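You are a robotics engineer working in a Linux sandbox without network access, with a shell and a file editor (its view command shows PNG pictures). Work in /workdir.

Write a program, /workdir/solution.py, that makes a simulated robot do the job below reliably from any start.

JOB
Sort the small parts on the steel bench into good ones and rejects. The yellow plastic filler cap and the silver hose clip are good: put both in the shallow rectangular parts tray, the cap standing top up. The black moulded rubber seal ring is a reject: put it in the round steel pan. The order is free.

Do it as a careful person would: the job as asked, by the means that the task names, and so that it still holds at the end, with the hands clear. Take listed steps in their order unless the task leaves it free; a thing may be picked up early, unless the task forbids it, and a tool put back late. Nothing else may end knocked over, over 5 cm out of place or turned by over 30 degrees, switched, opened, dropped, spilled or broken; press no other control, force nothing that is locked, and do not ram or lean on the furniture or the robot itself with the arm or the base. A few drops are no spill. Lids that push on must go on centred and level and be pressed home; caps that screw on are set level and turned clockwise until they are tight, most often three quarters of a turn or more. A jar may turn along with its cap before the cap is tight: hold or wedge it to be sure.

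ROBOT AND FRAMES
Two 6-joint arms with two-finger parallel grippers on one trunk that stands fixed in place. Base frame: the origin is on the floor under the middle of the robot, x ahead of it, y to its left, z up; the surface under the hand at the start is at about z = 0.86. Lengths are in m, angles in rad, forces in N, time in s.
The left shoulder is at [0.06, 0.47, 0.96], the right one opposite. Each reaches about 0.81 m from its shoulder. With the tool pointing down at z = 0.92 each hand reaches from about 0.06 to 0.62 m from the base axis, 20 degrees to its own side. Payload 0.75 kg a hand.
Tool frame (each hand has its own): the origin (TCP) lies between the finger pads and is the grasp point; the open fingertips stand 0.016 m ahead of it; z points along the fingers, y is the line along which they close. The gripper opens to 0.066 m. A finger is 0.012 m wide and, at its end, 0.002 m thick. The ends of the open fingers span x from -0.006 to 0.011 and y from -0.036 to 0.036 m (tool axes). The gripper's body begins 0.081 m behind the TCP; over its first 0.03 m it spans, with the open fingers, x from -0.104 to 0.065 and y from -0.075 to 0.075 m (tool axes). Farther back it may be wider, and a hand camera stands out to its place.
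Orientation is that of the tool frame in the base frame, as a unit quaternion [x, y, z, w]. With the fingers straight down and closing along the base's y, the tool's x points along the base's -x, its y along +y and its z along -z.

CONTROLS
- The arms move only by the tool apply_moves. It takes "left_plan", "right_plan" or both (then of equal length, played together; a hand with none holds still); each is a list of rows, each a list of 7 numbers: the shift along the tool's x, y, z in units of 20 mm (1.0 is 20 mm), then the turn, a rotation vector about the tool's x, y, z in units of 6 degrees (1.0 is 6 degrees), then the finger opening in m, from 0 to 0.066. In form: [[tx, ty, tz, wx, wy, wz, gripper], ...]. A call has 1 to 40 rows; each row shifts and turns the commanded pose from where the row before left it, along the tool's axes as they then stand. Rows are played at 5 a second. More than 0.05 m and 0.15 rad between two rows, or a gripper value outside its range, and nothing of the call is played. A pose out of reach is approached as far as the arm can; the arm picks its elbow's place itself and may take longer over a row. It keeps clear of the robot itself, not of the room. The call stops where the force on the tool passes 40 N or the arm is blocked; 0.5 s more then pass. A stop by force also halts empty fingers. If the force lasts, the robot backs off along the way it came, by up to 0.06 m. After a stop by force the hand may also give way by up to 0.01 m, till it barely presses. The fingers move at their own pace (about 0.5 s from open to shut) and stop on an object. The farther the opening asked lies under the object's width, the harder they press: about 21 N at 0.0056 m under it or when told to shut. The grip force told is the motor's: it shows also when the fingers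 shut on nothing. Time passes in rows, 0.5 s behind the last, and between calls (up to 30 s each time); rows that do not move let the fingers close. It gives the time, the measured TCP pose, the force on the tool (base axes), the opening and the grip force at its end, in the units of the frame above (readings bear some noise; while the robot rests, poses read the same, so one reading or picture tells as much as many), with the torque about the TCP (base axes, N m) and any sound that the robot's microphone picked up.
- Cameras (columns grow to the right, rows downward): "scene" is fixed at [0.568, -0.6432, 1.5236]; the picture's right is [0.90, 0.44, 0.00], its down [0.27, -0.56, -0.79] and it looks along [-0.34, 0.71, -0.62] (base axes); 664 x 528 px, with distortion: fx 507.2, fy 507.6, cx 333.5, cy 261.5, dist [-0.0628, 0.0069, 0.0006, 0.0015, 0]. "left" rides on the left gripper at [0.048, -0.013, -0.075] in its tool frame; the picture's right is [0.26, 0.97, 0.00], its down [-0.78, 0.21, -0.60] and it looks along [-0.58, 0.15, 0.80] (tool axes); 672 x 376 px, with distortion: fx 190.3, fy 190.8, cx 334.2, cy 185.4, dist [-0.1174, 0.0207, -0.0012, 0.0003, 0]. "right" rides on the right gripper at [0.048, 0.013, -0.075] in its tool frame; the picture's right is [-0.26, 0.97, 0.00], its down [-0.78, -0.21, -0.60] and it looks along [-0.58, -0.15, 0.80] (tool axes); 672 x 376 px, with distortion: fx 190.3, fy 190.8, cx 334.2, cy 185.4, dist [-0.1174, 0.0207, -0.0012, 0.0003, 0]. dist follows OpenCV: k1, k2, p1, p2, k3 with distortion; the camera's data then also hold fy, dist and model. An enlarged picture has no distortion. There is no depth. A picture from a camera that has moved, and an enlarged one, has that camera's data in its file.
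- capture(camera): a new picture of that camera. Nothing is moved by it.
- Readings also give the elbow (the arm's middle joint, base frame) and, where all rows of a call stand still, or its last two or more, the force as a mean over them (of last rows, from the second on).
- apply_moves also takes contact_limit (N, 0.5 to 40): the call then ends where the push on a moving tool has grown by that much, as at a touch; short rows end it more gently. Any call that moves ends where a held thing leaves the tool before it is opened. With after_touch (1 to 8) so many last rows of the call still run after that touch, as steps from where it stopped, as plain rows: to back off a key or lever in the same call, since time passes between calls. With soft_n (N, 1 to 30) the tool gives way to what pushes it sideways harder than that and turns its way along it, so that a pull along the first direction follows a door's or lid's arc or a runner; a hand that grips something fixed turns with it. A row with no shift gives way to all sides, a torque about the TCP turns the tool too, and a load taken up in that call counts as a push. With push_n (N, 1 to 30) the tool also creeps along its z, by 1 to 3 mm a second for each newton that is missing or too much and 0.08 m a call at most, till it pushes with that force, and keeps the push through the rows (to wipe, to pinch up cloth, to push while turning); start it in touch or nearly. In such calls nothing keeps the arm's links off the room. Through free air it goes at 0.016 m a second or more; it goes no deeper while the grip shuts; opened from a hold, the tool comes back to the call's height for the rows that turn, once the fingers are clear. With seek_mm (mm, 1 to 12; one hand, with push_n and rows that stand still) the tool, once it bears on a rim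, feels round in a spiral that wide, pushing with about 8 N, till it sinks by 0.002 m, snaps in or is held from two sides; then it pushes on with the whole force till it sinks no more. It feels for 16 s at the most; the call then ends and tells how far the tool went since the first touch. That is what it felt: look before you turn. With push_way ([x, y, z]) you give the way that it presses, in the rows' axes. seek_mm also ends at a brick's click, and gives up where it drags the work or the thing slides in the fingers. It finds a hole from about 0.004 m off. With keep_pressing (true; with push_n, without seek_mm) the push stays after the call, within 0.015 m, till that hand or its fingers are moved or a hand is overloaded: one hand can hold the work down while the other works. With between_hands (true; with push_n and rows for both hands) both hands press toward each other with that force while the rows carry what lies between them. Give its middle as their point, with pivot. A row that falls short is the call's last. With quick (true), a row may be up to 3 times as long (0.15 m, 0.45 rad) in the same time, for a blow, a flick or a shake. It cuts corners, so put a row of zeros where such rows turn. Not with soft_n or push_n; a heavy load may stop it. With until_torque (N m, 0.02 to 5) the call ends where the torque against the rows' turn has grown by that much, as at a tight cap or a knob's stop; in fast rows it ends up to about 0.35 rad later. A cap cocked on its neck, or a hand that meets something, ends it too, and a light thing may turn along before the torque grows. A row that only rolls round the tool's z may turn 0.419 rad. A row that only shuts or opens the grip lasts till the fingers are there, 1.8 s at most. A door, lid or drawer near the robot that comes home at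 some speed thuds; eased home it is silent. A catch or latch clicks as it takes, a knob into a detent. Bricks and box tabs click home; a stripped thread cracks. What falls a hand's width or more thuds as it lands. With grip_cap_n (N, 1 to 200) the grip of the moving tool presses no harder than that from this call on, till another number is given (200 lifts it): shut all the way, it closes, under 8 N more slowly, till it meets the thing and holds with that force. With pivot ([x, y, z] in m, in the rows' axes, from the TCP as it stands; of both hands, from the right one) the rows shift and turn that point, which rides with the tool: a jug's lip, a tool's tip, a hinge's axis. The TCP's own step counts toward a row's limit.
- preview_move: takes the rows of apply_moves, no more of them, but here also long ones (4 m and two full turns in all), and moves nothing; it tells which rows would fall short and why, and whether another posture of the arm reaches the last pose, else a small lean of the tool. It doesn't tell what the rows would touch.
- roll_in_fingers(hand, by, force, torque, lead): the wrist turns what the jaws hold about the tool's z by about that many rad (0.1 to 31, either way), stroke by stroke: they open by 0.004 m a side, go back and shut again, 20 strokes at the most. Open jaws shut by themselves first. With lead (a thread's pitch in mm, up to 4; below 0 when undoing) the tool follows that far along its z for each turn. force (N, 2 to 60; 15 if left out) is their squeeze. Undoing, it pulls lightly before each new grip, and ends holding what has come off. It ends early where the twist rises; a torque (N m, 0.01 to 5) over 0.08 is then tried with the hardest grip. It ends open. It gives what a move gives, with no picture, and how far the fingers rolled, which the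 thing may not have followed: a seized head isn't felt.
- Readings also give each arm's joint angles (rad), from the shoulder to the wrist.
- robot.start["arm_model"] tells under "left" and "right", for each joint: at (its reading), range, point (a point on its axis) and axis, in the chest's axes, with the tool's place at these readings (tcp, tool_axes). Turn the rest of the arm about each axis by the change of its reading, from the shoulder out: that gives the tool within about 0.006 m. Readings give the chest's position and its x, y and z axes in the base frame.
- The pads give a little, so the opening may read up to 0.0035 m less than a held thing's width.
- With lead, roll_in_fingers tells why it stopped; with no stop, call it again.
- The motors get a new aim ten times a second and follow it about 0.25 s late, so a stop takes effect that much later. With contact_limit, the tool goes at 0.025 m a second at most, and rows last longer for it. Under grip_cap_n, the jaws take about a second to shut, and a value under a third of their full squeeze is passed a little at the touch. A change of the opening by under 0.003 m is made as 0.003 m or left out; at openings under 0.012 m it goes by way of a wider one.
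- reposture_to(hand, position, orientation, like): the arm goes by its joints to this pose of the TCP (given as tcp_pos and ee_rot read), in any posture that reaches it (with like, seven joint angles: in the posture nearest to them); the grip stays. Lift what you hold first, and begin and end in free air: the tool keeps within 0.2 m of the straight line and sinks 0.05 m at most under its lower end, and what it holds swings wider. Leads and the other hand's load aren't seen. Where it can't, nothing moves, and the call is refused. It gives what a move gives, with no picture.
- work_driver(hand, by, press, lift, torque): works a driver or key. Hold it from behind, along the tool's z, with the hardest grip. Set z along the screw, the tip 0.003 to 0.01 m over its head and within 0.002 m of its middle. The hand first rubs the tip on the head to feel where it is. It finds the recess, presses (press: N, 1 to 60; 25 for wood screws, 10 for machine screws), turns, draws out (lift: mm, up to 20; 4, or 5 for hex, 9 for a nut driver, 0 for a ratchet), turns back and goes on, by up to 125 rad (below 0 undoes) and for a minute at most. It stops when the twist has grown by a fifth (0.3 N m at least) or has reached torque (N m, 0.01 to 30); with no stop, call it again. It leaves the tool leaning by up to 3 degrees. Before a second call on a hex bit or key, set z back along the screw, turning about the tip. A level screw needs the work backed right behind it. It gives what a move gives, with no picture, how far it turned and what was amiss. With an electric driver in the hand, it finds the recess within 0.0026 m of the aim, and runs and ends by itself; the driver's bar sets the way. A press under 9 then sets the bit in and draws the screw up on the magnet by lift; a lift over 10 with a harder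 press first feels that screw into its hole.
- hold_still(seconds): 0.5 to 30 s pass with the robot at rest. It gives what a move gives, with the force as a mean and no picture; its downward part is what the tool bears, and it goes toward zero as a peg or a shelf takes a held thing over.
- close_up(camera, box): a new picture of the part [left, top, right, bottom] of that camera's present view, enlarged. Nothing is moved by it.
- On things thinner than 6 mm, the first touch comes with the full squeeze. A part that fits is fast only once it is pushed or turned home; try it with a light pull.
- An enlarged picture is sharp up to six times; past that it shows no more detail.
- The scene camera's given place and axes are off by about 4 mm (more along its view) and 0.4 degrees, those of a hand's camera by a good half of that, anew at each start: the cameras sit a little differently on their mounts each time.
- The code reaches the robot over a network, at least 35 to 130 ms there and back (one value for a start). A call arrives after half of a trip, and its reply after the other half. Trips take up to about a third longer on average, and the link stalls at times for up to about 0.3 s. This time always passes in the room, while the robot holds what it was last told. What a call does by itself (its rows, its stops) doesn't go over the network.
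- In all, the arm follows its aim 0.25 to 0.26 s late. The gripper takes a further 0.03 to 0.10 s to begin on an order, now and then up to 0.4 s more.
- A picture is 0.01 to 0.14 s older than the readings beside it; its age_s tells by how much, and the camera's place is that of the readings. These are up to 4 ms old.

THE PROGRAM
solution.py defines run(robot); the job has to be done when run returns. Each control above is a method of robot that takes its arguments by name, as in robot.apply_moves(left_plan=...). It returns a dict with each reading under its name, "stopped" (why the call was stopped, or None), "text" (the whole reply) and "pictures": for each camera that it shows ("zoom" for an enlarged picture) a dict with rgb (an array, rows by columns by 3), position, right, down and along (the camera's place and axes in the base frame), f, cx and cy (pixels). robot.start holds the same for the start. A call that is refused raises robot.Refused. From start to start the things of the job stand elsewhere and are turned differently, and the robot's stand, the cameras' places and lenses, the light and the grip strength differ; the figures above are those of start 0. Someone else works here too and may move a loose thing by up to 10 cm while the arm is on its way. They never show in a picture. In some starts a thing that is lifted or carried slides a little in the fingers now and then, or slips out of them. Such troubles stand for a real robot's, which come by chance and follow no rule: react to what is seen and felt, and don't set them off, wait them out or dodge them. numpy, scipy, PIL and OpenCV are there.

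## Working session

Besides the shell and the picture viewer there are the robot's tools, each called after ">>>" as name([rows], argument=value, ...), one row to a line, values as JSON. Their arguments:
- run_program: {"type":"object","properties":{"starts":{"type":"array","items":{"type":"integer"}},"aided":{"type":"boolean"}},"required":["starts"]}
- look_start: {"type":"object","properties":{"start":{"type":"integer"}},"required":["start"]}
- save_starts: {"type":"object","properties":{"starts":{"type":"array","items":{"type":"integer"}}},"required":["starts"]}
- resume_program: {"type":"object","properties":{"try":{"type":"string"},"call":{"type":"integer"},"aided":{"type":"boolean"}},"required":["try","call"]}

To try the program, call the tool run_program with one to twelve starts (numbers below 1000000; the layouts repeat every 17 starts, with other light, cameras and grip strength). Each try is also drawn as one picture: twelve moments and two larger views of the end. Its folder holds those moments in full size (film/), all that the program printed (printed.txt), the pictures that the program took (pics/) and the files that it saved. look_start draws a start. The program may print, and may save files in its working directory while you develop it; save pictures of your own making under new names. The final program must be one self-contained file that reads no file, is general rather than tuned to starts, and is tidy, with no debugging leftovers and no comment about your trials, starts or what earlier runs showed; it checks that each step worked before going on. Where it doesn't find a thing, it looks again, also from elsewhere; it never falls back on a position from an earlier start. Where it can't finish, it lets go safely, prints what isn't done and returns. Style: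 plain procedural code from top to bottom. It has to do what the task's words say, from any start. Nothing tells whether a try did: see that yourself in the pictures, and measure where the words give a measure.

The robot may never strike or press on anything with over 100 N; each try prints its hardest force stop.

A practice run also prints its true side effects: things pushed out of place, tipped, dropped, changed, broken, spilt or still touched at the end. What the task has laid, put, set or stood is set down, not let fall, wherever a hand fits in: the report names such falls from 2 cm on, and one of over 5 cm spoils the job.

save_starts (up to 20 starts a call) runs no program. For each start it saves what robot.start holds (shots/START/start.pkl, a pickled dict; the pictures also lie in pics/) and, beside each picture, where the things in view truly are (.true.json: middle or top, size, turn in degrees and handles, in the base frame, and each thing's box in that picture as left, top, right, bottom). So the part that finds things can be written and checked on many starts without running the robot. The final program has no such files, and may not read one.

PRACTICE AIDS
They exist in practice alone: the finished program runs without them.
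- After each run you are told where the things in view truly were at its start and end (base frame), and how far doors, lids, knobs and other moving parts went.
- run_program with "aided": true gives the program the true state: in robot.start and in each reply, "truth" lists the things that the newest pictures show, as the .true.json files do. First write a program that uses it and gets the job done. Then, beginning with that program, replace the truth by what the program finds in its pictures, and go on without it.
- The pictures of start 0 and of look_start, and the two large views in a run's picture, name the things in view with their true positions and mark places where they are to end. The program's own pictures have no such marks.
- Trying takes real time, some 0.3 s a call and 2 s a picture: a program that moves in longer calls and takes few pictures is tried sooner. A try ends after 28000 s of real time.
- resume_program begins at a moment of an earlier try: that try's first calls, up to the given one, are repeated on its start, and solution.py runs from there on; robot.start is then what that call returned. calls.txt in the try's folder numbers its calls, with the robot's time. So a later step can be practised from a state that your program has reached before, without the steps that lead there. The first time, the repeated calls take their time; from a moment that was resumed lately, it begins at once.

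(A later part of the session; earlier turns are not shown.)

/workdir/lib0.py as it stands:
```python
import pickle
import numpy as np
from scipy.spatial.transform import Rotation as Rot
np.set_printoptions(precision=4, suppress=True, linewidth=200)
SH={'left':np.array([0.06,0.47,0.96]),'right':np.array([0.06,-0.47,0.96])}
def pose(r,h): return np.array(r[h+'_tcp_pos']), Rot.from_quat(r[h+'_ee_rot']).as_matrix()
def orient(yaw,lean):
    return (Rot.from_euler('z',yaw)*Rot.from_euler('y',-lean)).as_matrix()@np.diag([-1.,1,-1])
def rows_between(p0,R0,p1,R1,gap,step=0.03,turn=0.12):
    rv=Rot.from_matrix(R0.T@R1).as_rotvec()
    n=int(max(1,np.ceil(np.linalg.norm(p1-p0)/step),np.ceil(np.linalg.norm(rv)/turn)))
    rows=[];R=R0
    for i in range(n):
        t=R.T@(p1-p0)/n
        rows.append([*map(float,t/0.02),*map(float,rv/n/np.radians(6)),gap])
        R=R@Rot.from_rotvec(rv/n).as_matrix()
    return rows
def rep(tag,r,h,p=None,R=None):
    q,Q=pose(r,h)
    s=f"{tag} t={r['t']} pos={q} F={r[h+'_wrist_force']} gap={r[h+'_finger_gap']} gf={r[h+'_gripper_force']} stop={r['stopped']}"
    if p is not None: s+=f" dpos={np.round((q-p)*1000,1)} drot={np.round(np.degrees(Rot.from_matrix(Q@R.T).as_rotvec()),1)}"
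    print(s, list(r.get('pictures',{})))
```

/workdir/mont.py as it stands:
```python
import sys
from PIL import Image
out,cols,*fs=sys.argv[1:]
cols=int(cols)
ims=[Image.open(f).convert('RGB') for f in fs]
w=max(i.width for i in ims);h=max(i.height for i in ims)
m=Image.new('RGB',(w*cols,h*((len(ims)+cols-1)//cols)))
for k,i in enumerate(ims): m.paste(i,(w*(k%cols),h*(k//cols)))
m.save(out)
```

View /tmp/a.png

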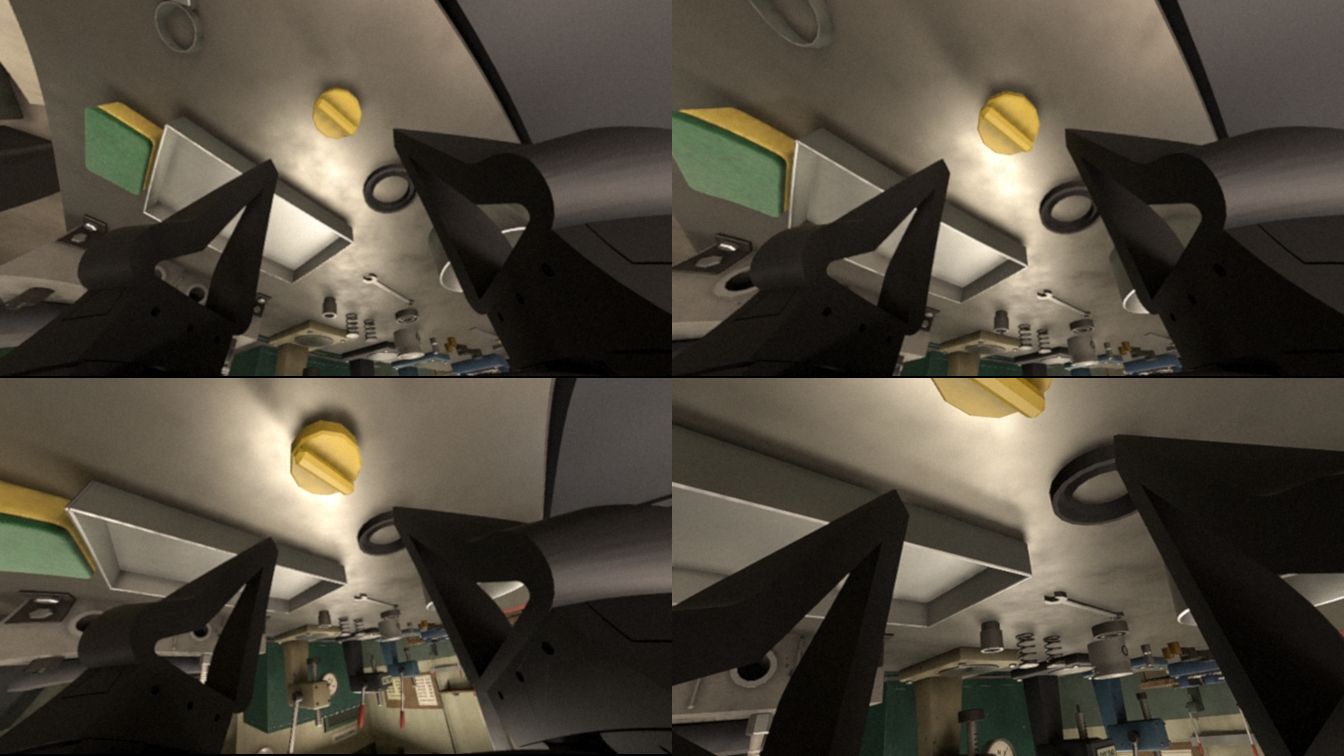

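View /workdir/runs/002_start0/pics/001_zoom.png

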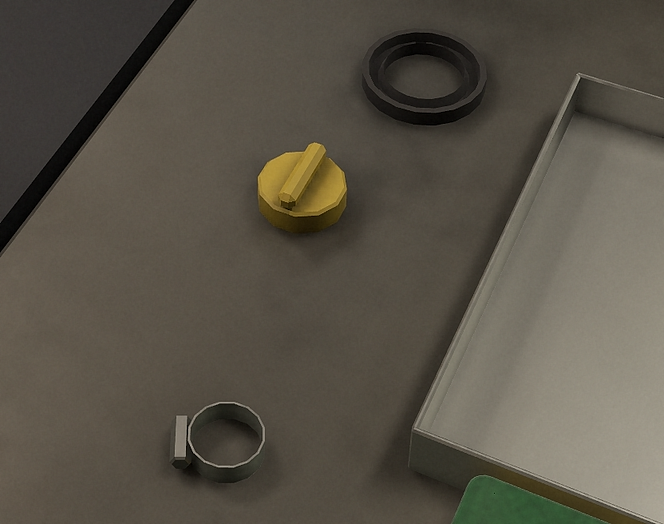

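```bash
cd /workdir; python3 -c "
import pickle
L=pickle.load(open('runs/002_start0/log.pkl','rb'))
for r in L[:5]: print(list(r.keys()))
print(L[2]['text'])
for r in L:
    if 'truth' in r and r.get('pictures'): print([(t['name'][:12],t.get('box')) for t in r['truth']])
"; ls runs/002_start0/film
```

```text
['stopped', 'text', '3.24 times; it has an f, cx and cy of its own', 'truth', 'pictures']
['stopped', 'text', 't', 'left_tcp_pos', 'left_ee_rot', 'left_wrist_force', 'left_ft_torque', 'left_finger_gap', 'left_gripper_force', 'left_joint angles', 'left_elbow', 'right_tcp_pos', 'right_ee_rot', 'right_wrist_force', 'right_ft_torque', 'right_finger_gap', 'right_gripper_force', 'right_joint angles', 'right_elbow', "right joints allow a turn about the tool's z of", 'chest position', 'chest axes', 'truth', 'pictures']
['stopped', 'text', 'taken', 'truth', 'pictures']
['stopped', 'text', 't', 'left_tcp_pos', 'left_ee_rot', 'left_wrist_force', 'left_ft_torque', 'left_finger_gap', 'left_gripper_force', 'left_joint angles', 'left_elbow', 'right_tcp_pos', 'right_ee_rot', 'right_wrist_force', 'right_ft_torque', 'right_finger_gap', 'right_gripper_force', 'right_joint angles', 'right_elbow', "right joints allow a turn about the tool's z of", 'chest position', 'chest axes', 'truth', 'pictures']
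['stopped', 'text', 'taken', 'truth', 'pictures']
taken
[('oil filler c', None), ('parts tray', None), ('36 mm hose c', None), ('72 mm oil se', None), ('drip pan', None), ('parts tray', None), ('sponge', None), ('combination ', None), ('fitting benc', None)]
[('oil filler c', None), ('parts tray', None), ('36 mm hose c', None), ('72 mm oil se', None), ('drip pan', None), ('parts tray', None), ('sponge', None), ('fitting benc', None), ('combination ', None)]
[('oil filler c', None), ('parts tray', None), ('36 mm hose c', None), ('72 mm oil se', None), ('drip pan', None), ('parts tray', None), ('sponge', None), ('fitting benc', None), ('combination ', None), ('wrench socke', None)]
[('oil filler c', None), ('parts tray', None), ('36 mm hose c', None), ('72 mm oil se', None), ('drip pan', None), ('parts tray', None), ('fitting benc', None), ('sponge', None), ('combination ', None), ('wrench socke', None)]
[('oil filler c', None), ('parts tray', None), ('36 mm hose c', None), ('72 mm oil se', None), ('drip pan', None), ('parts tray', None), ('fitting benc', None), ('sponge', None), ('combination ', None), ('wrench socke', None)]
[('oil filler c', None), ('parts tray', None), ('36 mm hose c', None), ('72 mm oil se', None), ('drip pan', None), ('parts tray', None), ('sponge', None), ('fitting benc', None), ('combination ', None), ('wrench socke', None)]
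[('oil filler c', None), ('parts tray', None), ('36 mm hose c', None), ('72 mm oil se', None), ('drip pan', None), ('parts tray', None), ('fitting benc', None), ('sponge', None), ('combination ', None), ('wrench socke', None)]
[('oil filler c', None), ('parts tray', None), ('36 mm hose c', None), ('72 mm oil se', None), ('drip pan', None), ('parts tray', None), ('fitting benc', None), ('sponge', None), ('combination ', None), ('wrench socke', None)]
00_0s.png
01_0s.png
02_0s.png
03_6s.png
04_6s.png
05_6s.png
06_6s.png
07_6s.png
08_6s.png
09_10s.png
10_10s.png
11_10s.png
```

```bash
cd /workdir; cat >> lib0.py <<'E'
def project(cam,P):
    d=np.asarray(P,float)-cam['position']
    z=d@cam['along'];x=d@cam['right']/z;y=d@cam['down']/z
    if 'dist' in cam:
        k1,k2,p1,p2,k3=cam['dist'];r2=x*x+y*y;g=1+r2*(k1+r2*(k2+r2*k3))
        x,y=x*g+2*p1*x*y+p2*(r2+2*x*x),y*g+p1*(r2+2*y*y)+2*p2*x*y
    return np.stack([cam['f']*x+cam['cx'],cam.get('fy',cam['f'])*y+cam['cy']],-1)
def lean_for(h,p,lim=0.575):
    d=np.linalg.norm((p-SH[h])[:2])
    for a in np.radians(np.arange(0,46,1.)):
        if np.hypot(d-0.2*np.sin(a),p[2]+0.2*np.cos(a)-0.96)<lim: return a
    return a
E
cat lib0.py > solution.py; cat >> solution.py <<'E'
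def run(robot):
    r=robot.start
    T={t['name']:t for t in r['truth'] if 'centre' in t}
    names={'cap':'oil filler cap','clip':'36 mm hose clip','seal':'72 mm oil seal','pan':'drip pan','tray':'parts tray'}
    T={k:T[n] for k,n in names.items()}
    log=[]
    cmd={h:pose(r,h) for h in SH}
    def go(h,p,R,gap=0.066,**kw):
        r=robot.apply_moves(**{h+'_plan':rows_between(*cmd[h],p,R,gap,**kw)});cmd[h]=(p,R);return r
    def park(h):
        s=1 if h=='left' else -1
        return go(h,np.array([0.26,0.53*s,1.12]),orient(0.3*s,0))
    for h in SH: park(h)
    sc=robot.capture(camera='scene')['pictures']['scene'];log.append(('scene',None,sc,None))
    for k,t in T.items():
        u,v=project(sc,t['centre']);w={'pan':70,'tray':110}.get(k,35)
        z=robot.close_up(camera='scene',box=[int(max(u-w,0)),int(max(v-w,0)),int(min(u+w,663)),int(min(v+w,527))])
        log.append(('szoom',k,z['pictures']['zoom'],None))
    for h,ks in (('right',['clip','cap','tray']),('left',['seal','pan','cap'])):
        for k in ks:
            c=np.array(T[k]['centre'])
            yaw=np.arctan2(*(c-SH[h])[1::-1])
            lean=lean_for(h,c)
            for z in (1.03,0.97)+((0.925,) if k not in('pan',) else ()):
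                p=np.array([c[0],c[1],z]);R=orient(yaw,lean)
                r=go(h,p,R);r=robot.hold_still(seconds=0.5)
                log.append((h,k,robot.capture(camera=h)['pictures'][h],r))
            log.append((h+'zoom',k,robot.close_up(camera=h,box=[202,20,470,170])['pictures']['zoom'],r))
            if k in('tray','pan'):
                r=go(h,np.array([c[0],c[1],0.91]),R,0.03);rep(k,r,h,*cmd[h])
                for z in np.arange(0.895,0.855,-0.005):
                    r=go(h,np.array([c[0],c[1],z]),R,0.03);rep('  down %.3f'%z,r,h,*cmd[h])
                log.append((h,k+'touch',robot.capture(camera=h)['pictures'][h],r))
            go(h,np.array([c[0],c[1],1.03]),R)
        park(h)
    pickle.dump((T,log),open('log.pkl','wb'))
E
```

```text
(no output)
```

>>> run_program(starts=[0], aided=true)

```text
start 0: the program ran to its end; ended at 91 s after 95 calls; force stops 0; side effects: none; picture: runs/003_start0/film.png
truly, at the start (base frame, m): oil filler cap middle [0.33, -0.08, 0.873], turned -90.0 degrees; parts tray top [0.52, -0.08, 0.863], turned -90.0 degrees; 36 mm hose clip middle [0.357, -0.238, 0.866], turned -155.0 degrees; 72 mm oil seal middle [0.356, 0.036, 0.865], turned -140.0 degrees; drip pan middle [0.323, 0.208, 0.893], turned -180.0 degrees; parts tray middle [0.52, -0.08, 0.875], turned -90.0 degrees; sponge middle [0.52, -0.25, 0.876]; combination spanner middle [0.53, 0.259, 0.864], turned -96.0 degrees; fitting bench bushes drawer middle [0.342, 0.01, 0.721], slid to 0.0 (shut 0.0, open 0.288)
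truly, at the end (base frame, m): oil filler cap middle [0.33, -0.08, 0.873], turned -90.0 degrees; parts tray top [0.524, -0.079, 0.863], turned -89.0 degrees; 36 mm hose clip middle [0.357, -0.238, 0.866], turned -155.0 degrees; 72 mm oil seal middle [0.356, 0.036, 0.865], turned -140.0 degrees; drip pan middle [0.329, 0.209, 0.893], turned 180.0 degrees
truly, parts that move: fitting bench bushes drawer slides from 0 (shut) to 288 (open) mm: 0 at the start, 0 to 0 on the way, 0 at the end; fitting bench sockets drawer slides from 0 (shut) to 288 (open) mm: 0 at the start, 0 to 0 on the way, 0 at the end; valve spring retainer slides from 0 (shut) to 18 (open) mm: -0 at the start, -0 to -0 on the way, -0 at the end
stop=None dpos=[-32.8  -4.7  -9.8] drot=[-1.8  2.   1.8] []
  down 0.885 t=38.1 pos=[ 0.488  -0.0845  0.8803] F=[15.8, 13.7, 8.7] gap=0.0299 gf=0.0 stop=None dpos=[-32.   -4.5  -4.7] drot=[-1.6  1.8  1.8] []
  down 0.880 t=38.9 pos=[ 0.4887 -0.0839  0.8802] F=[12.6, 11.3, 11.5] gap=0.0299 gf=0.2 stop=None dpos=[-31.3  -3.9   0.2] drot=[-1.2  1.5  1.8] []
  down 0.875 t=39.7 pos=[ 0.4892 -0.0835  0.8802] F=[10.0, 10.3, 13.6] gap=0.0299 gf=0.0 stop=None dpos=[-30.8  -3.5   5.2] drot=[-1.1  1.   1.8] []
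  down 0.870 t=40.5 pos=[ 0.4898 -0.0832  0.8804] F=[10.8, 9.4, 16.6] gap=0.0299 gf=0.0 stop=None dpos=[-30.2  -3.2  10.4] drot=[-0.7  0.7  1.7] []
  down 0.865 t=41.3 pos=[ 0.4909 -0.0822  0.8803] F=[5.6, 4.3, 17.0] gap=0.0299 gf=0.0 stop=None dpos=[-29.1  -2.2  15.3] drot=[-0.3  0.2  1.7] []
  down 0.860 t=42.1 pos=[ 0.4916 -0.0816  0.8803] F=[7.7, 6.0, 21.2] gap=0.0299 gf=0.1 stop=None dpos=[-28.4  -1.6  20.3] drot=[-0.  -0.1  1.8] []
  down 0.855 t=42.9 pos=[ 0.4928 -0.0805  0.8801] F=[7.3, 4.9, 24.0] gap=0.0299 gf=0.1 stop=None dpos=[-27.2  -0.5  25.1] drot=[ 0.4 -0.5  1.8] []
pan t=67.2 pos=[0.3244 0.2065 0.9184] F=[2.0, -1.6, 5.6] gap=0.0299 gf=0.1 stop=None dpos=[ 1.4 -1.5  8.4] drot=[-0.7 -0.5 -0.2] []
  down 0.895 t=68.0 pos=[0.3238 0.2072 0.9037] F=[3.7, -1.5, 7.5] gap=0.0299 gf=0.0 stop=None dpos=[ 0.8 -0.8  8.7] drot=[-0.7 -0.5 -0.2] []
  down 0.890 t=68.8 pos=[0.324  0.2068 0.8983] F=[2.3, -1.5, 5.9] gap=0.0299 gf=0.0 stop=None dpos=[ 1.  -1.2  8.3] drot=[-0.8 -0.4 -0.2] []
  down 0.885 t=69.6 pos=[0.3237 0.2072 0.8924] F=[1.9, -0.2, 7.4] gap=0.0299 gf=0.1 stop=None dpos=[ 0.7 -0.8  7.4] drot=[-0.7 -0.6 -0.2] []
  down 0.880 t=70.4 pos=[0.3242 0.2065 0.8877] F=[1.9, -0.6, 7.2] gap=0.0299 gf=0.0 stop=None dpos=[ 1.2 -1.5  7.7] drot=[-0.7 -0.6 -0.2] []
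  down 0.875 t=71.2 pos=[0.3247 0.2059 0.8824] F=[2.2, -2.3, 6.5] gap=0.0299 gf=0.0 stop=None dpos=[ 1.7 -2.1  7.4] drot=[-0.7 -0.5 -0.2] []
  down 0.870 t=72.0 pos=[0.3245 0.2062 0.8795] F=[2.1, -1.5, 16.0] gap=0.0301 gf=0.2 stop=None dpos=[ 1.5 -1.8  9.5] drot=[-0.7 -0.6 -0.2] []
  down 0.865 t=72.8 pos=[0.3255 0.2056 0.8794] F=[2.4, -2.4, 26.0] gap=0.0299 gf=0.1 stop=None dpos=[ 2.5 -2.4 14.4] drot=[-1.  -0.9 -0.3] []
  down 0.860 t=73.6 pos=[0.3264 0.2046 0.8793] F=[2.6, -1.3, 31.9] gap=0.0299 gf=0.0 stop=None dpos=[ 3.4 -3.4 19.3] drot=[-1.4 -1.3 -0.1] []
  down 0.855 t=74.4 pos=[0.3281 0.2031 0.8795] F=[-1.1, 1.3, 39.7] gap=0.0299 gf=0.0 stop=None dpos=[ 5.1 -4.9 24.5] drot=[-2.  -1.9 -0. ] []
```

```bash
cd /workdir; head -4 runs/003_start0/printed.txt; cat > v1.py <<'E'
import pickle,cv2,sys
from lib0 import *
T,log=pickle.load(open(sys.argv[1]+'/log.pkl','rb'))
for i,(a,k,c,r) in enumerate(log):
    if r is not None:
        h=a.replace('zoom','');print(i,a,k,r[h+'_tcp_pos'],r[h+'_joint angles'])
    cv2.imwrite(f'/tmp/l{i}.png',c['rgb'][...,::-1])
E
python3 v1.py runs/003_start0; python3 mont.py /tmp/a.png 3 /tmp/l{1,2,3,4,5}.png /tmp/l9.png
```

```text
tray t=35.7 pos=[ 0.4874 -0.085   0.8933] F=[18.1, 15.0, 0.0] gap=0.0299 gf=0.1 stop=None dpos=[-32.6  -5.  -16.7] drot=[-2.2  2.6  1.8] []
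  down 0.895 t=36.5 pos=[ 0.4875 -0.0848  0.8845] F=[13.2, 13.0, 1.7] gap=0.0299 gf=0.0 stop=None dpos=[-32.5  -4.8 -10.5] drot=[-2.   2.2  1.8] []
  down 0.890 t=37.3 pos=[ 0.4872 -0.0847  0.8802] F=[14.4, 12.7, 4.1] gap=0.0299 gf=0.0 stop=None dpos=[-32.8  -4.7  -9.8] drot=[-1.8  2.   1.8] []
  down 0.885 t=38.1 pos=[ 0.488  -0.0845  0.8803] F=[15.8, 13.7, 8.7] gap=0.0299 gf=0.0 stop=None dpos=[-32.   -4.5  -4.7] drot=[-1.6  1.8  1.8] []
6 right clip [0.3556, -0.2402, 1.0304] [0.654, 0.051, 0.0, 1.607, 0.012, 1.48, -0.003]
7 right clip [0.3572, -0.2389, 0.9748] [0.654, 0.084, 0.0, 1.756, 0.01, 1.288, -0.005]
8 right clip [0.3569, -0.2373, 0.9308] [0.66, 0.133, 0.0, 1.847, 0.01, 1.147, -0.005]
9 rightzoom clip [0.3569, -0.2373, 0.9308] [0.66, 0.133, 0.0, 1.847, 0.01, 1.147, -0.005]
10 right cap [0.3303, -0.0821, 1.0315] [0.96, 0.403, 0.0, 1.107, 0.003, 1.63, 0.0]
11 right cap [0.3305, -0.0813, 0.9762] [0.962, 0.407, 0.0, 1.285, 0.003, 1.438, 0.0]
12 right cap [0.331, -0.08, 0.9304] [0.962, 0.442, 0.0, 1.386, 0.003, 1.304, 0.0]
13 rightzoom cap [0.331, -0.08, 0.9304] [0.962, 0.442, 0.0, 1.386, 0.003, 1.304, 0.0]
14 right tray [0.4911, -0.0811, 1.0299] [0.733, 0.888, 0.0, 0.258, 0.005, 1.81, -0.009]
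15 right tray [0.4898, -0.0828, 0.9462] [0.731, 0.764, 0.0, 0.778, 0.005, 1.459, -0.007]
16 right tray [0.4879, -0.0851, 0.9029] [0.731, 0.756, 0.0, 0.937, 0.005, 1.306, -0.007]
17 rightzoom tray [0.4879, -0.0851, 0.9029] [0.731, 0.756, 0.0, 0.937, 0.005, 1.306, -0.007]
18 right traytouch [0.4928, -0.0805, 0.8801] [0.733, 0.738, 0.0, 1.054, -0.003, 1.129, 0.0]
19 left seal [0.3563, 0.0386, 1.0344] [0.969, 0.663, 0.0, 0.658, 0.002, 1.817, 0.002]
20 left seal [0.3569, 0.0358, 0.962] [0.97, 0.656, 0.0, 0.915, 0.002, 1.593, 0.003]
21 left seal [0.3572, 0.0362, 0.9233] [0.97, 0.654, 0.0, 1.047, 0.002, 1.449, 0.003]
22 leftzoom seal [0.3572, 0.0362, 0.9233] [0.97, 0.654, 0.0, 1.047, 0.002, 1.449, 0.003]
23 left pan [0.3222, 0.2069, 1.0224] [0.785, 0.058, 0.0, 1.627, 0.003, 1.473, -0.003]
24 left pan [0.3238, 0.2066, 0.9774] [0.782, 0.066, 0.0, 1.768, 0.003, 1.288, -0.007]
25 leftzoom pan [0.3238, 0.2066, 0.9774] [0.782, 0.066, 0.0, 1.768, 0.003, 1.288, -0.007]
26 left pantouch [0.3281, 0.2031, 0.8795] [0.782, 0.199, 0.0, 1.948, 0.002, 0.949, -0.002]
27 left cap [0.3295, -0.0545, 1.0364] [1.096, 0.871, 0.0, 0.281, 0.0, 1.747, 0.016]
28 left cap [0.328, -0.0532, 0.9509] [1.098, 0.763, 0.0, 0.771, 0.0, 1.419, 0.017]
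29 left cap [0.3267, -0.0501, 0.9065] [1.098, 0.754, 0.0, 0.934, 0.0, 1.264, 0.017]
30 leftzoom cap [0.3267, -0.0501, 0.9065] [1.098, 0.754, 0.0, 0.934, 0.0, 1.264, 0.017]
```

View /tmp/a.png

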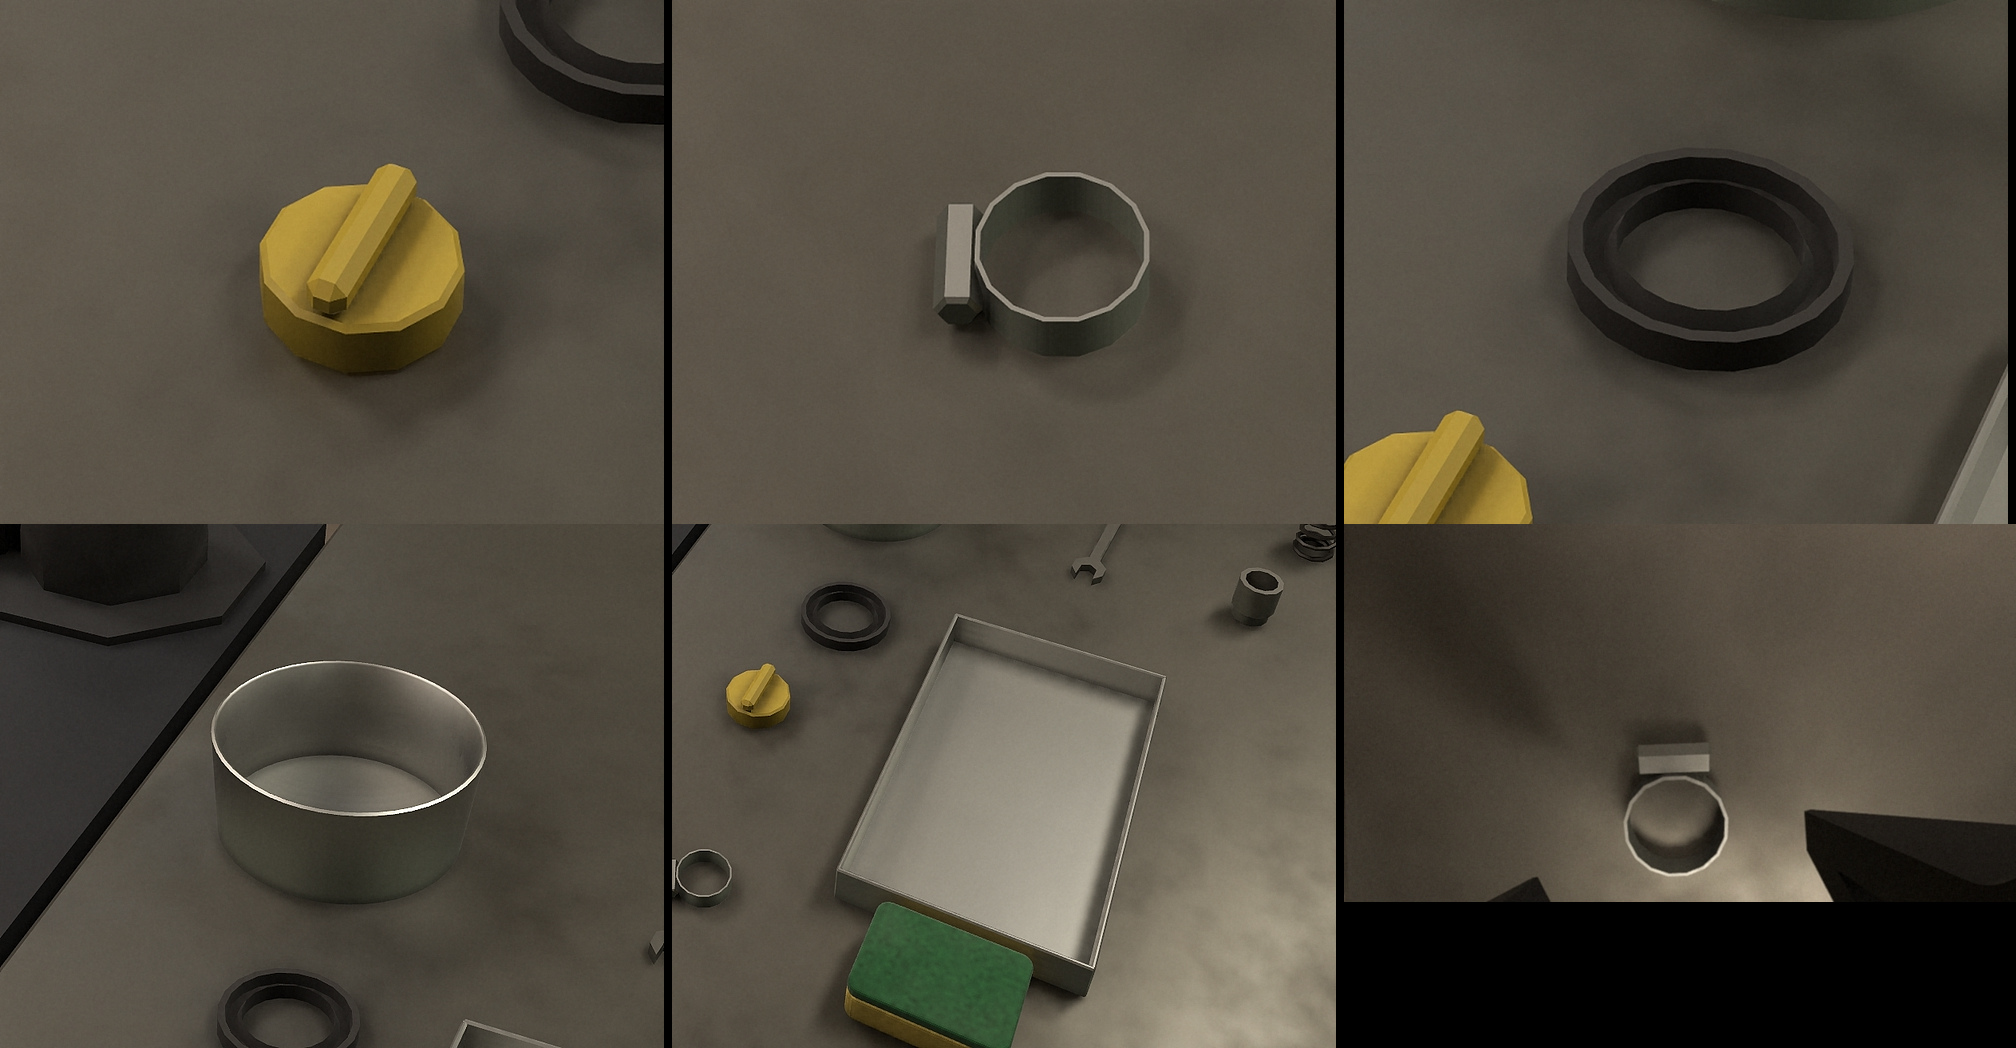

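```bash
cd /workdir; cat > v2.py <<'E'
import pickle,cv2,sys
from lib0 import *
T,log=pickle.load(open('runs/003_start0/log.pkl','rb'))
def ortho(cam,c,z,half,res):
    g=np.arange(-half,half,res)
    X,Y=np.meshgrid(g,-g)
    uv=project(cam,np.stack([X+c[0],Y+c[1],np.full_like(X,z)],-1)).astype(np.float32)
    im=cv2.remap(cam['rgb'],uv[...,0],uv[...,1],cv2.INTER_CUBIC)
    return im
def ray(cam,u,v,z):
    d=cam['along']+cam['right']*(u-cam['cx'])/cam['f']+cam['down']*(v-cam['cy'])/cam['f']
    return cam['position']+d*(z-cam['position'][2])/d[2]
c=log[1][2]
print('cap top', ray(c,260,250,.875),ray(c,464,260,.875), np.linalg.norm(ray(c,260,250,.875)-ray(c,464,260,.875)))
for z in (.874,.875,.876,.877):print(z,ray(c,355,333,z),ray(c,355,373,.86))
c=log[2][2]
print('clip',np.linalg.norm(ray(c,303,247,.872)-ray(c,478,245,.872)),np.linalg.norm(ray(c,308,247,.872)-ray(c,473,245,.872)), (ray(c,303,247,.872)+ray(c,478,245,.872))/2)
print('hous',ray(c,277,205,.8715),ray(c,301,205,.8715),ray(c,273,296,.8715),ray(c,299,296,.8715))
c=log[3][2]
print('seal',np.linalg.norm(ray(c,223,245,.87)-ray(c,510,247,.87)),np.linalg.norm(ray(c,240,245,.87)-ray(c,493,247,.87)),np.linalg.norm(ray(c,272,248,.867)-ray(c,461,248,.867)))
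for z in (.865,.866,.867,.868):print(z,ray(c,370,183,z),ray(c,370,207,.86))
c=log[4][2]
print('pan',np.linalg.norm(ray(c,212,208,.925)-ray(c,486,220,.925)),ray(c,340,137,.925),ray(c,350,290,.925),ray(c,340,231,.863),ray(c,345,380,.86))
c=log[5][2]
P=[ray(c,u-672,v-524,.89) for u,v in((957,615),(1165,677),(1094,967),(838,870))];print(P,[np.linalg.norm(P[i]-P[i-1]) for i in range(4)])
E
python3 v2.py; python3 mont.py /tmp/a.png 3 /tmp/l{6,13,15,22,24,30}.png
```

```text
cap top [ 0.3129 -0.0839  0.875 ] [ 0.357  -0.0659  0.875 ] 0.04765847553874792
0.874 [ 0.3431 -0.097   0.874 ] [ 0.3433 -0.0964  0.86  ]
0.875 [ 0.3434 -0.0978  0.875 ] [ 0.3433 -0.0964  0.86  ]
0.876 [ 0.3438 -0.0986  0.876 ] [ 0.3433 -0.0964  0.86  ]
0.877 [ 0.3441 -0.0995  0.877 ] [ 0.3433 -0.0964  0.86  ]
clip 0.035781466670881175 0.033737158485080444 [ 0.367  -0.2327  0.872 ]
hous [ 0.3414 -0.2337  0.8715] [ 0.3458 -0.2315  0.8715] [ 0.3506 -0.2534  0.8715] [ 0.3554 -0.2511  0.8715]
seal 0.07267450818124904 0.06405773051334562 0.04809256245462235
0.865 [0.3521 0.0695 0.865 ] [0.3538 0.0661 0.86  ]
0.866 [0.3524 0.0684 0.866 ] [0.3538 0.0661 0.86  ]
0.867 [0.3528 0.0673 0.867 ] [0.3538 0.0661 0.86  ]
0.868 [0.3531 0.0662 0.868 ] [0.3538 0.0661 0.86  ]
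pan 0.15274007306175572 [0.2964 0.2888 0.925 ] [0.3522 0.1465 0.925 ] [0.3044 0.2831 0.863 ] [0.3539 0.1517 0.86  ]
[array([0.4474, 0.0556, 0.89  ]), array([0.6053, 0.0577, 0.89  ]), array([ 0.6061, -0.2023,  0.89  ]), array([ 0.4475, -0.2055,  0.89  ])] [np.float64(0.2611250184705223), np.float64(0.1578943681132007), np.float64(0.26004021923899917), np.float64(0.15855722084481896)]
```

View /tmp/a.png

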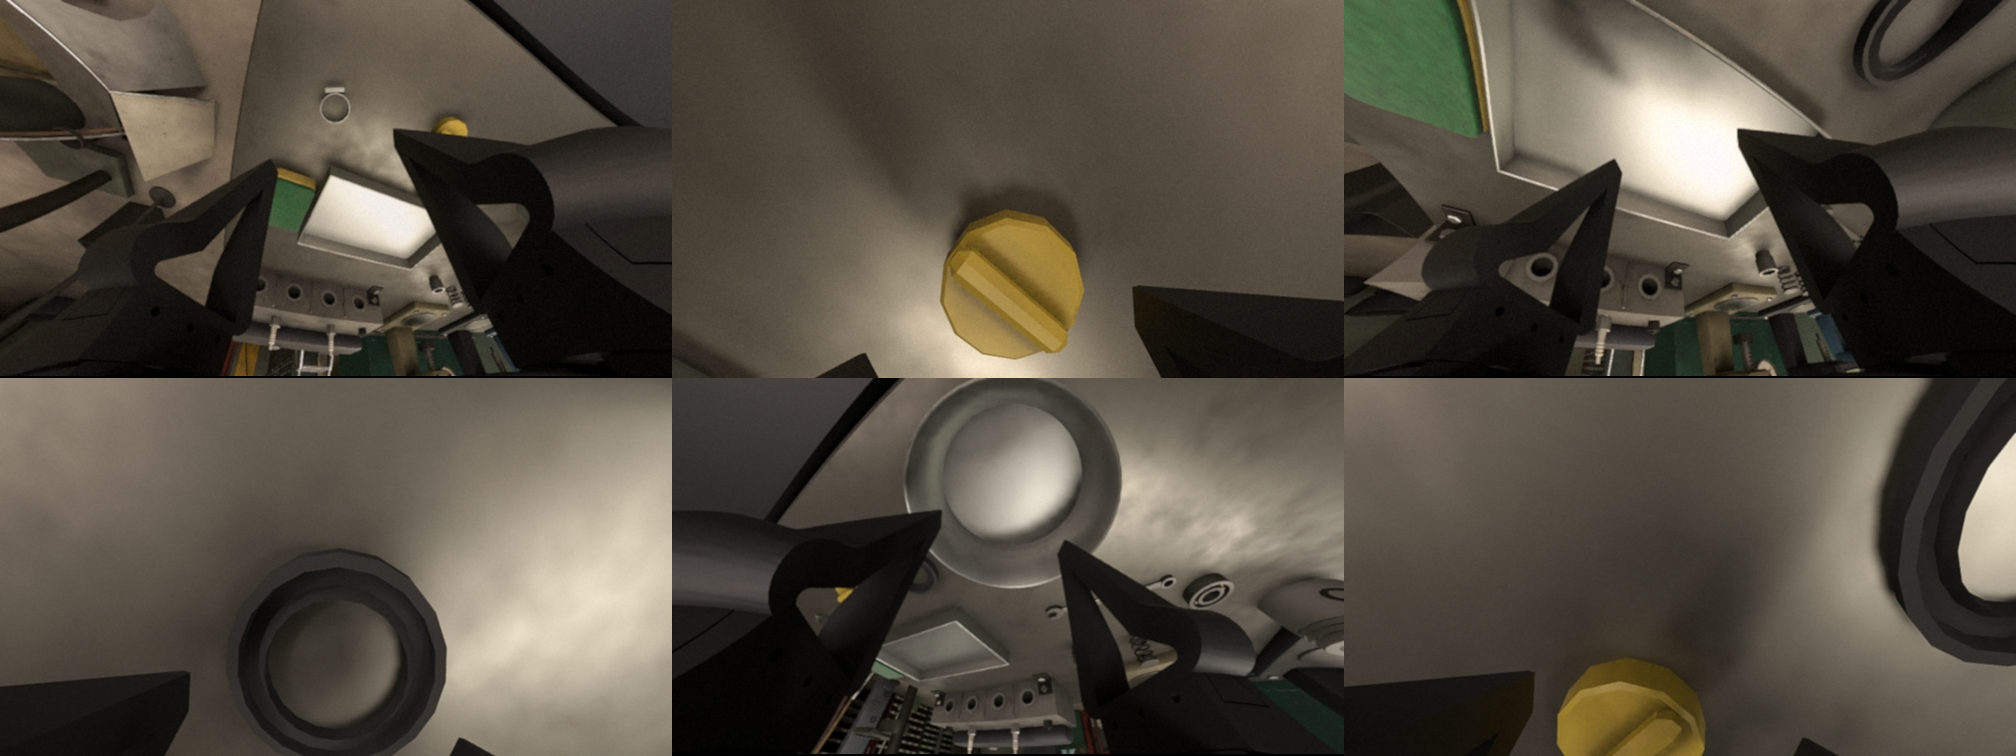

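```bash
cd /workdir; cat > fit0.py <<'E'
import cv2, pickle, sys
from lib0 import *
from scipy.ndimage import map_coordinates
BENCH=0.86
def circle(c,r,z,n):
    a=np.linspace(0,2*np.pi,n,endpoint=False);N=np.stack([np.cos(a),np.sin(a),0*a],1)
    P=np.array([c[0],c[1],BENCH])+r*N;P[:,2]+=z
    return P,N
def wall(c,r,h,n,eye,sign):
    P,N=circle(c,r,0,n);N=N*sign
    P[:,2]+=np.where(np.sum((eye-P)*N,1)>0,0,h)
    return P,N
def rect(c,a,b,z,step=0.008):
    u=np.array([np.cos(c[2]),np.sin(c[2]),0]);v=np.array([-u[1],u[0],0]);o=np.array([c[0],c[1],BENCH+z]);P=[];N=[]
    for n,d,t,l in((u,a,v,b),(-u,a,v,b),(v,b,u,a),(-v,b,u,a)):
        for s in np.arange(-l+0.01,l-0.009,step):P.append(o+n*d+t*s);N.append(n)
    return np.array(P),np.array(N)
def outline(k,c,eye):
    if k=='cap': return [('yellow',*wall(c,0.0234,0.0142,48,eye,1))]
    if k=='seal': return [('dark',*wall(c,0.0356,0.010,54,eye,1)),('dark',*wall(c,0.0237,0.008,36,eye,-1))]
    if k=='clip': return [('line',*circle(c,0.0172,0.012,42))]
    if k=='pan': return [('any',*circle(c,0.0755,0.065,72))]
    if k=='tray': return [('any',*rect(c,0.1295,0.0795,0.03))]
def channels(rgb,s=0.8):
    f=cv2.GaussianBlur(rgb.astype(np.float32),(0,0),s)+8
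    g=np.log(f.mean(2))
    return {'yellow':(np.minimum(f[...,0],f[...,1]*1.2)-f[...,2])/f.max(2)*2,'dark':-g,'line':g,'any':g}
def moved(cam,x,tcp):
    R=Rot.from_rotvec(x[:3]).as_matrix();c=dict(cam)
    for k in('right','down','along'):c[k]=R@cam[k]
    c['position']=tcp+R@(cam['position']-tcp)+x[3:6]
    return c
def normals(cam,P,N):
    uv=project(cam,P);T=np.cross([0,0,1],N)
    t=project(cam,P+T*1e-4)-uv;o=project(cam,P+N*1e-4)-uv
    n=np.stack([t[:,1],-t[:,0]],1);n/=np.linalg.norm(n,axis=1,keepdims=True)+1e-12
    n*=np.sign(np.sum(n*o,1))[:,None]
    return uv,n
def response(ch,mode,uv,n,offs,w=1.0):
    def at(d):
        q=uv[:,None]+n[:,None]*(offs+d)[None,:,None]
        return map_coordinates(ch[mode],[q[...,1],q[...,0]],order=1,mode='nearest')
    if mode=='line': return at(0)-np.maximum(at(2*w),at(-2*w))
    if mode=='any': return np.maximum(np.abs(at(-w)-at(w)),1.5*(at(0)-np.maximum(at(2*w),at(-2*w))))
    return at(-w)-at(w)
def finger_mask(cam):
    g=cv2.GaussianBlur(cam['rgb'].astype(np.float32).max(2),(0,0),1.5)
    m=cv2.morphologyEx((g<48).astype(np.uint8),cv2.MORPH_OPEN,np.ones((7,7)))
    n,l=cv2.connectedComponents(m);keep=np.isin(l,np.unique(l[-1][l[-1]>0]))
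    return cv2.dilate(keep.astype(np.uint8),np.ones((15,15)))>0
def visible(cam,P,mask):
    d=P-cam['position'];z=d@cam['along']
    ok=(z>0.02)&(np.linalg.norm(d,axis=1)<2.2*z)
    uv=project(cam,P);h,w=mask.shape
    ok&=(uv[:,0]>4)&(uv[:,0]<w-5)&(uv[:,1]>4)&(uv[:,1]<h-5)
    i=np.clip(np.nan_to_num(uv),0,[w-1,h-1]).astype(int)
    return ok&~mask[i[:,1],i[:,0]]
def pnp(cam,tcp,things,x0=None,draw=None):
    mask=finger_mask(cam);ch=channels(cam['rgb'],2.0)
    curves=[c for k,p in things.items() for c in outline(k,p,cam['position'])]
    def score(x):
        c=moved(cam,x,tcp);s=0
        for m,P,N in curves:
            ok=visible(c,P,mask)
            if ok.any():
                uv,n=normals(c,P[ok],N[ok]);s+=np.tanh(response(ch,m,uv,n,np.zeros(1),2.0)/0.15).sum()
        return s
    x=np.zeros(6) if x0 is None else x0.copy()
    from scipy.optimize import differential_evolution as de
    b=[(-.13,.13)]*3+[(-.012,.012)]*3
    if x0 is None: x=de(lambda x:-score(x),b,maxiter=40,popsize=10,seed=0,polish=False,tol=0).x
    ch=channels(cam['rgb'])
    for rad in(6,5,4,3,3,2,2):
        c=moved(cam,x,tcp);offs=np.arange(-rad,rad+.1,.25);J=[];r=[];W=[];pts=[]
        for m,P,N in curves:
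            ok=visible(c,P,mask)
            if not ok.any():continue
            uv,n=normals(c,P[ok],N[ok]);R=response(ch,m,uv,n,offs)
            i=R.argmax(1);r.append(offs[i]);W.append(np.clip(R.max(1)/0.1,0,1)*(i>0)*(i<len(offs)-1));pts.append(uv)
            J.append(np.stack([np.sum((project(moved(cam,x+1e-5*e,tcp),P[ok])-uv)*n,1)/1e-5 for e in np.eye(6)],1))
        J=np.vstack(J);r=np.concatenate(r);W=np.concatenate(W);d=np.zeros(6)
        L=np.diag(1/np.array([.1]*3+[.01]*3)**2)
        for _ in range(5):
            w=W/(1+((r-J@d)/(rad/4))**2);H=J.T@(J*w[:,None])+L;d=np.linalg.solve(H,J.T@(w*r)-L@x)
        x=x+d
    if draw:
        im=cv2.resize(cam['rgb'][...,::-1],None,fx=2,fy=2)
        for p in np.vstack(pts):cv2.circle(im,tuple(np.round(p*2+.5).astype(int)),1,(0,0,255),-1)
        cv2.imwrite(draw,im)
    return x,w.sum(),np.sqrt(np.diag(np.linalg.inv(H)))
def true_things(T):
    o={k:np.array([*t['centre'][:2],np.radians(t['yaw'])]) for k,t in T.items()}
    a=o['clip'][2];o['clip'][:2]-=0.005*np.array([np.cos(a),np.sin(a)])
    return o
if __name__=='__main__':
    T,log=pickle.load(open(sys.argv[1]+'/log.pkl','rb'));th=true_things(T)
    for i,(a,k,c,r) in enumerate(log):
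        if a in SH and 'touch' not in k:
            p,R=pose(r,a);x,w,sd=pnp(c,p,th,draw=f'/tmp/p{i}.png')
            print(i,a,k,np.round(p,3),'rot tool',np.round(np.degrees(R.T@x[:3]),1),'t mm',np.round(x[3:]*1000,1),'w %.0f'%w,'sd',np.round(np.degrees(sd[:3]).max(),1),np.round(sd[3:].max()*1000,1))
E
time python3 fit0.py runs/003_start0
```

```text
6 right clip [ 0.356 -0.24   1.03 ] rot tool [-2.1  0.9 -1. ] t mm [ 2.4 -5.3  3.1] w 60 sd 0.3 1.9
7 right clip [ 0.357 -0.239  0.975] rot tool [ 0.5 -4.9 -0.4] t mm [-7.7 -5.7 -6.3] w 59 sd 0.3 1.3
8 right clip [ 0.357 -0.237  0.931] rot tool [ 4.8 -6.1 -1.8] t mm [-4.3 -0.2 -9.6] w 62 sd 0.2 0.8
10 right cap [ 0.33  -0.082  1.032] rot tool [ 0.1  0.2 -0.6] t mm [-1.5 -3.8  2.3] w 109 sd 0.2 0.9
11 right cap [ 0.33  -0.081  0.976] rot tool [-0.   0.3 -0.6] t mm [-0.2 -3.4  1.9] w 108 sd 0.2 0.5
12 right cap [ 0.331 -0.08   0.93 ] rot tool [ 0.3  0.8 -0.7] t mm [ 0.6 -1.9  1.3] w 91 sd 0.1 0.3
14 right tray [ 0.491 -0.081  1.03 ] rot tool [-0.6  0.4 -0.7] t mm [-1.  -5.7  0.4] w 77 sd 0.2 0.8
15 right tray [ 0.49  -0.083  0.946] rot tool [-0.8  0.3 -0.6] t mm [ 0.5 -4.5  1.3] w 60 sd 0.2 0.5
16 right tray [ 0.488 -0.085  0.903] rot tool [-1.1  0.3 -0.4] t mm [ 1.  -4.9  1.1] w 39 sd 0.4 1.2
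19 left seal [0.356 0.039 1.034] rot tool [2.4 0.1 0.3] t mm [1.3 3.  0.8] w 120 sd 0.3 0.9
20 left seal [0.357 0.036 0.962] rot tool [ 2.2  1.7 -0.1] t mm [-1.6 -0.5 10.2] w 71 sd 0.2 0.7
21 left seal [0.357 0.036 0.923] rot tool [ 2.1  1.3 -0.4] t mm [-3.8  0.6  8.7] w 66 sd 0.2 0.5
23 left pan [0.322 0.207 1.022] rot tool [ 0.2 -0.4 -0.4] t mm [-5.4 -0.4  3.3] w 80 sd 0.3 0.8
24 left pan [0.324 0.207 0.977] rot tool [ 2.7 -0.1 -0.7] t mm [-2.2  2.8  1.7] w 61 sd 0.3 0.4
27 left cap [ 0.33  -0.054  1.036] rot tool [ 1.7 -0.5 -0.5] t mm [-0.2  3.9  0.1] w 92 sd 0.2 0.8
28 left cap [ 0.328 -0.053  0.951] rot tool [ 1.  -0.3 -0.8] t mm [-1.2  1.3  0.8] w 95 sd 0.2 0.4
29 left cap [ 0.327 -0.05   0.906] rot tool [ 1.2 -0.4 -1. ] t mm [-1.4  0.9  1.3] w 90 sd 0.1 0.3
real	0m48.597s
user	0m48.029s
sys	0m0.118s
```

```bash
cd /workdir; python3 mont.py /tmp/a.png 2 /tmp/p{7,20,11,24}.png; python3 -c "
from PIL import Image
i=Image.open('/tmp/a.png');i.resize((i.width*2//3,i.height*2//3),Image.LANCZOS).save('/tmp/a.png')"
```

```text
(no output)
```

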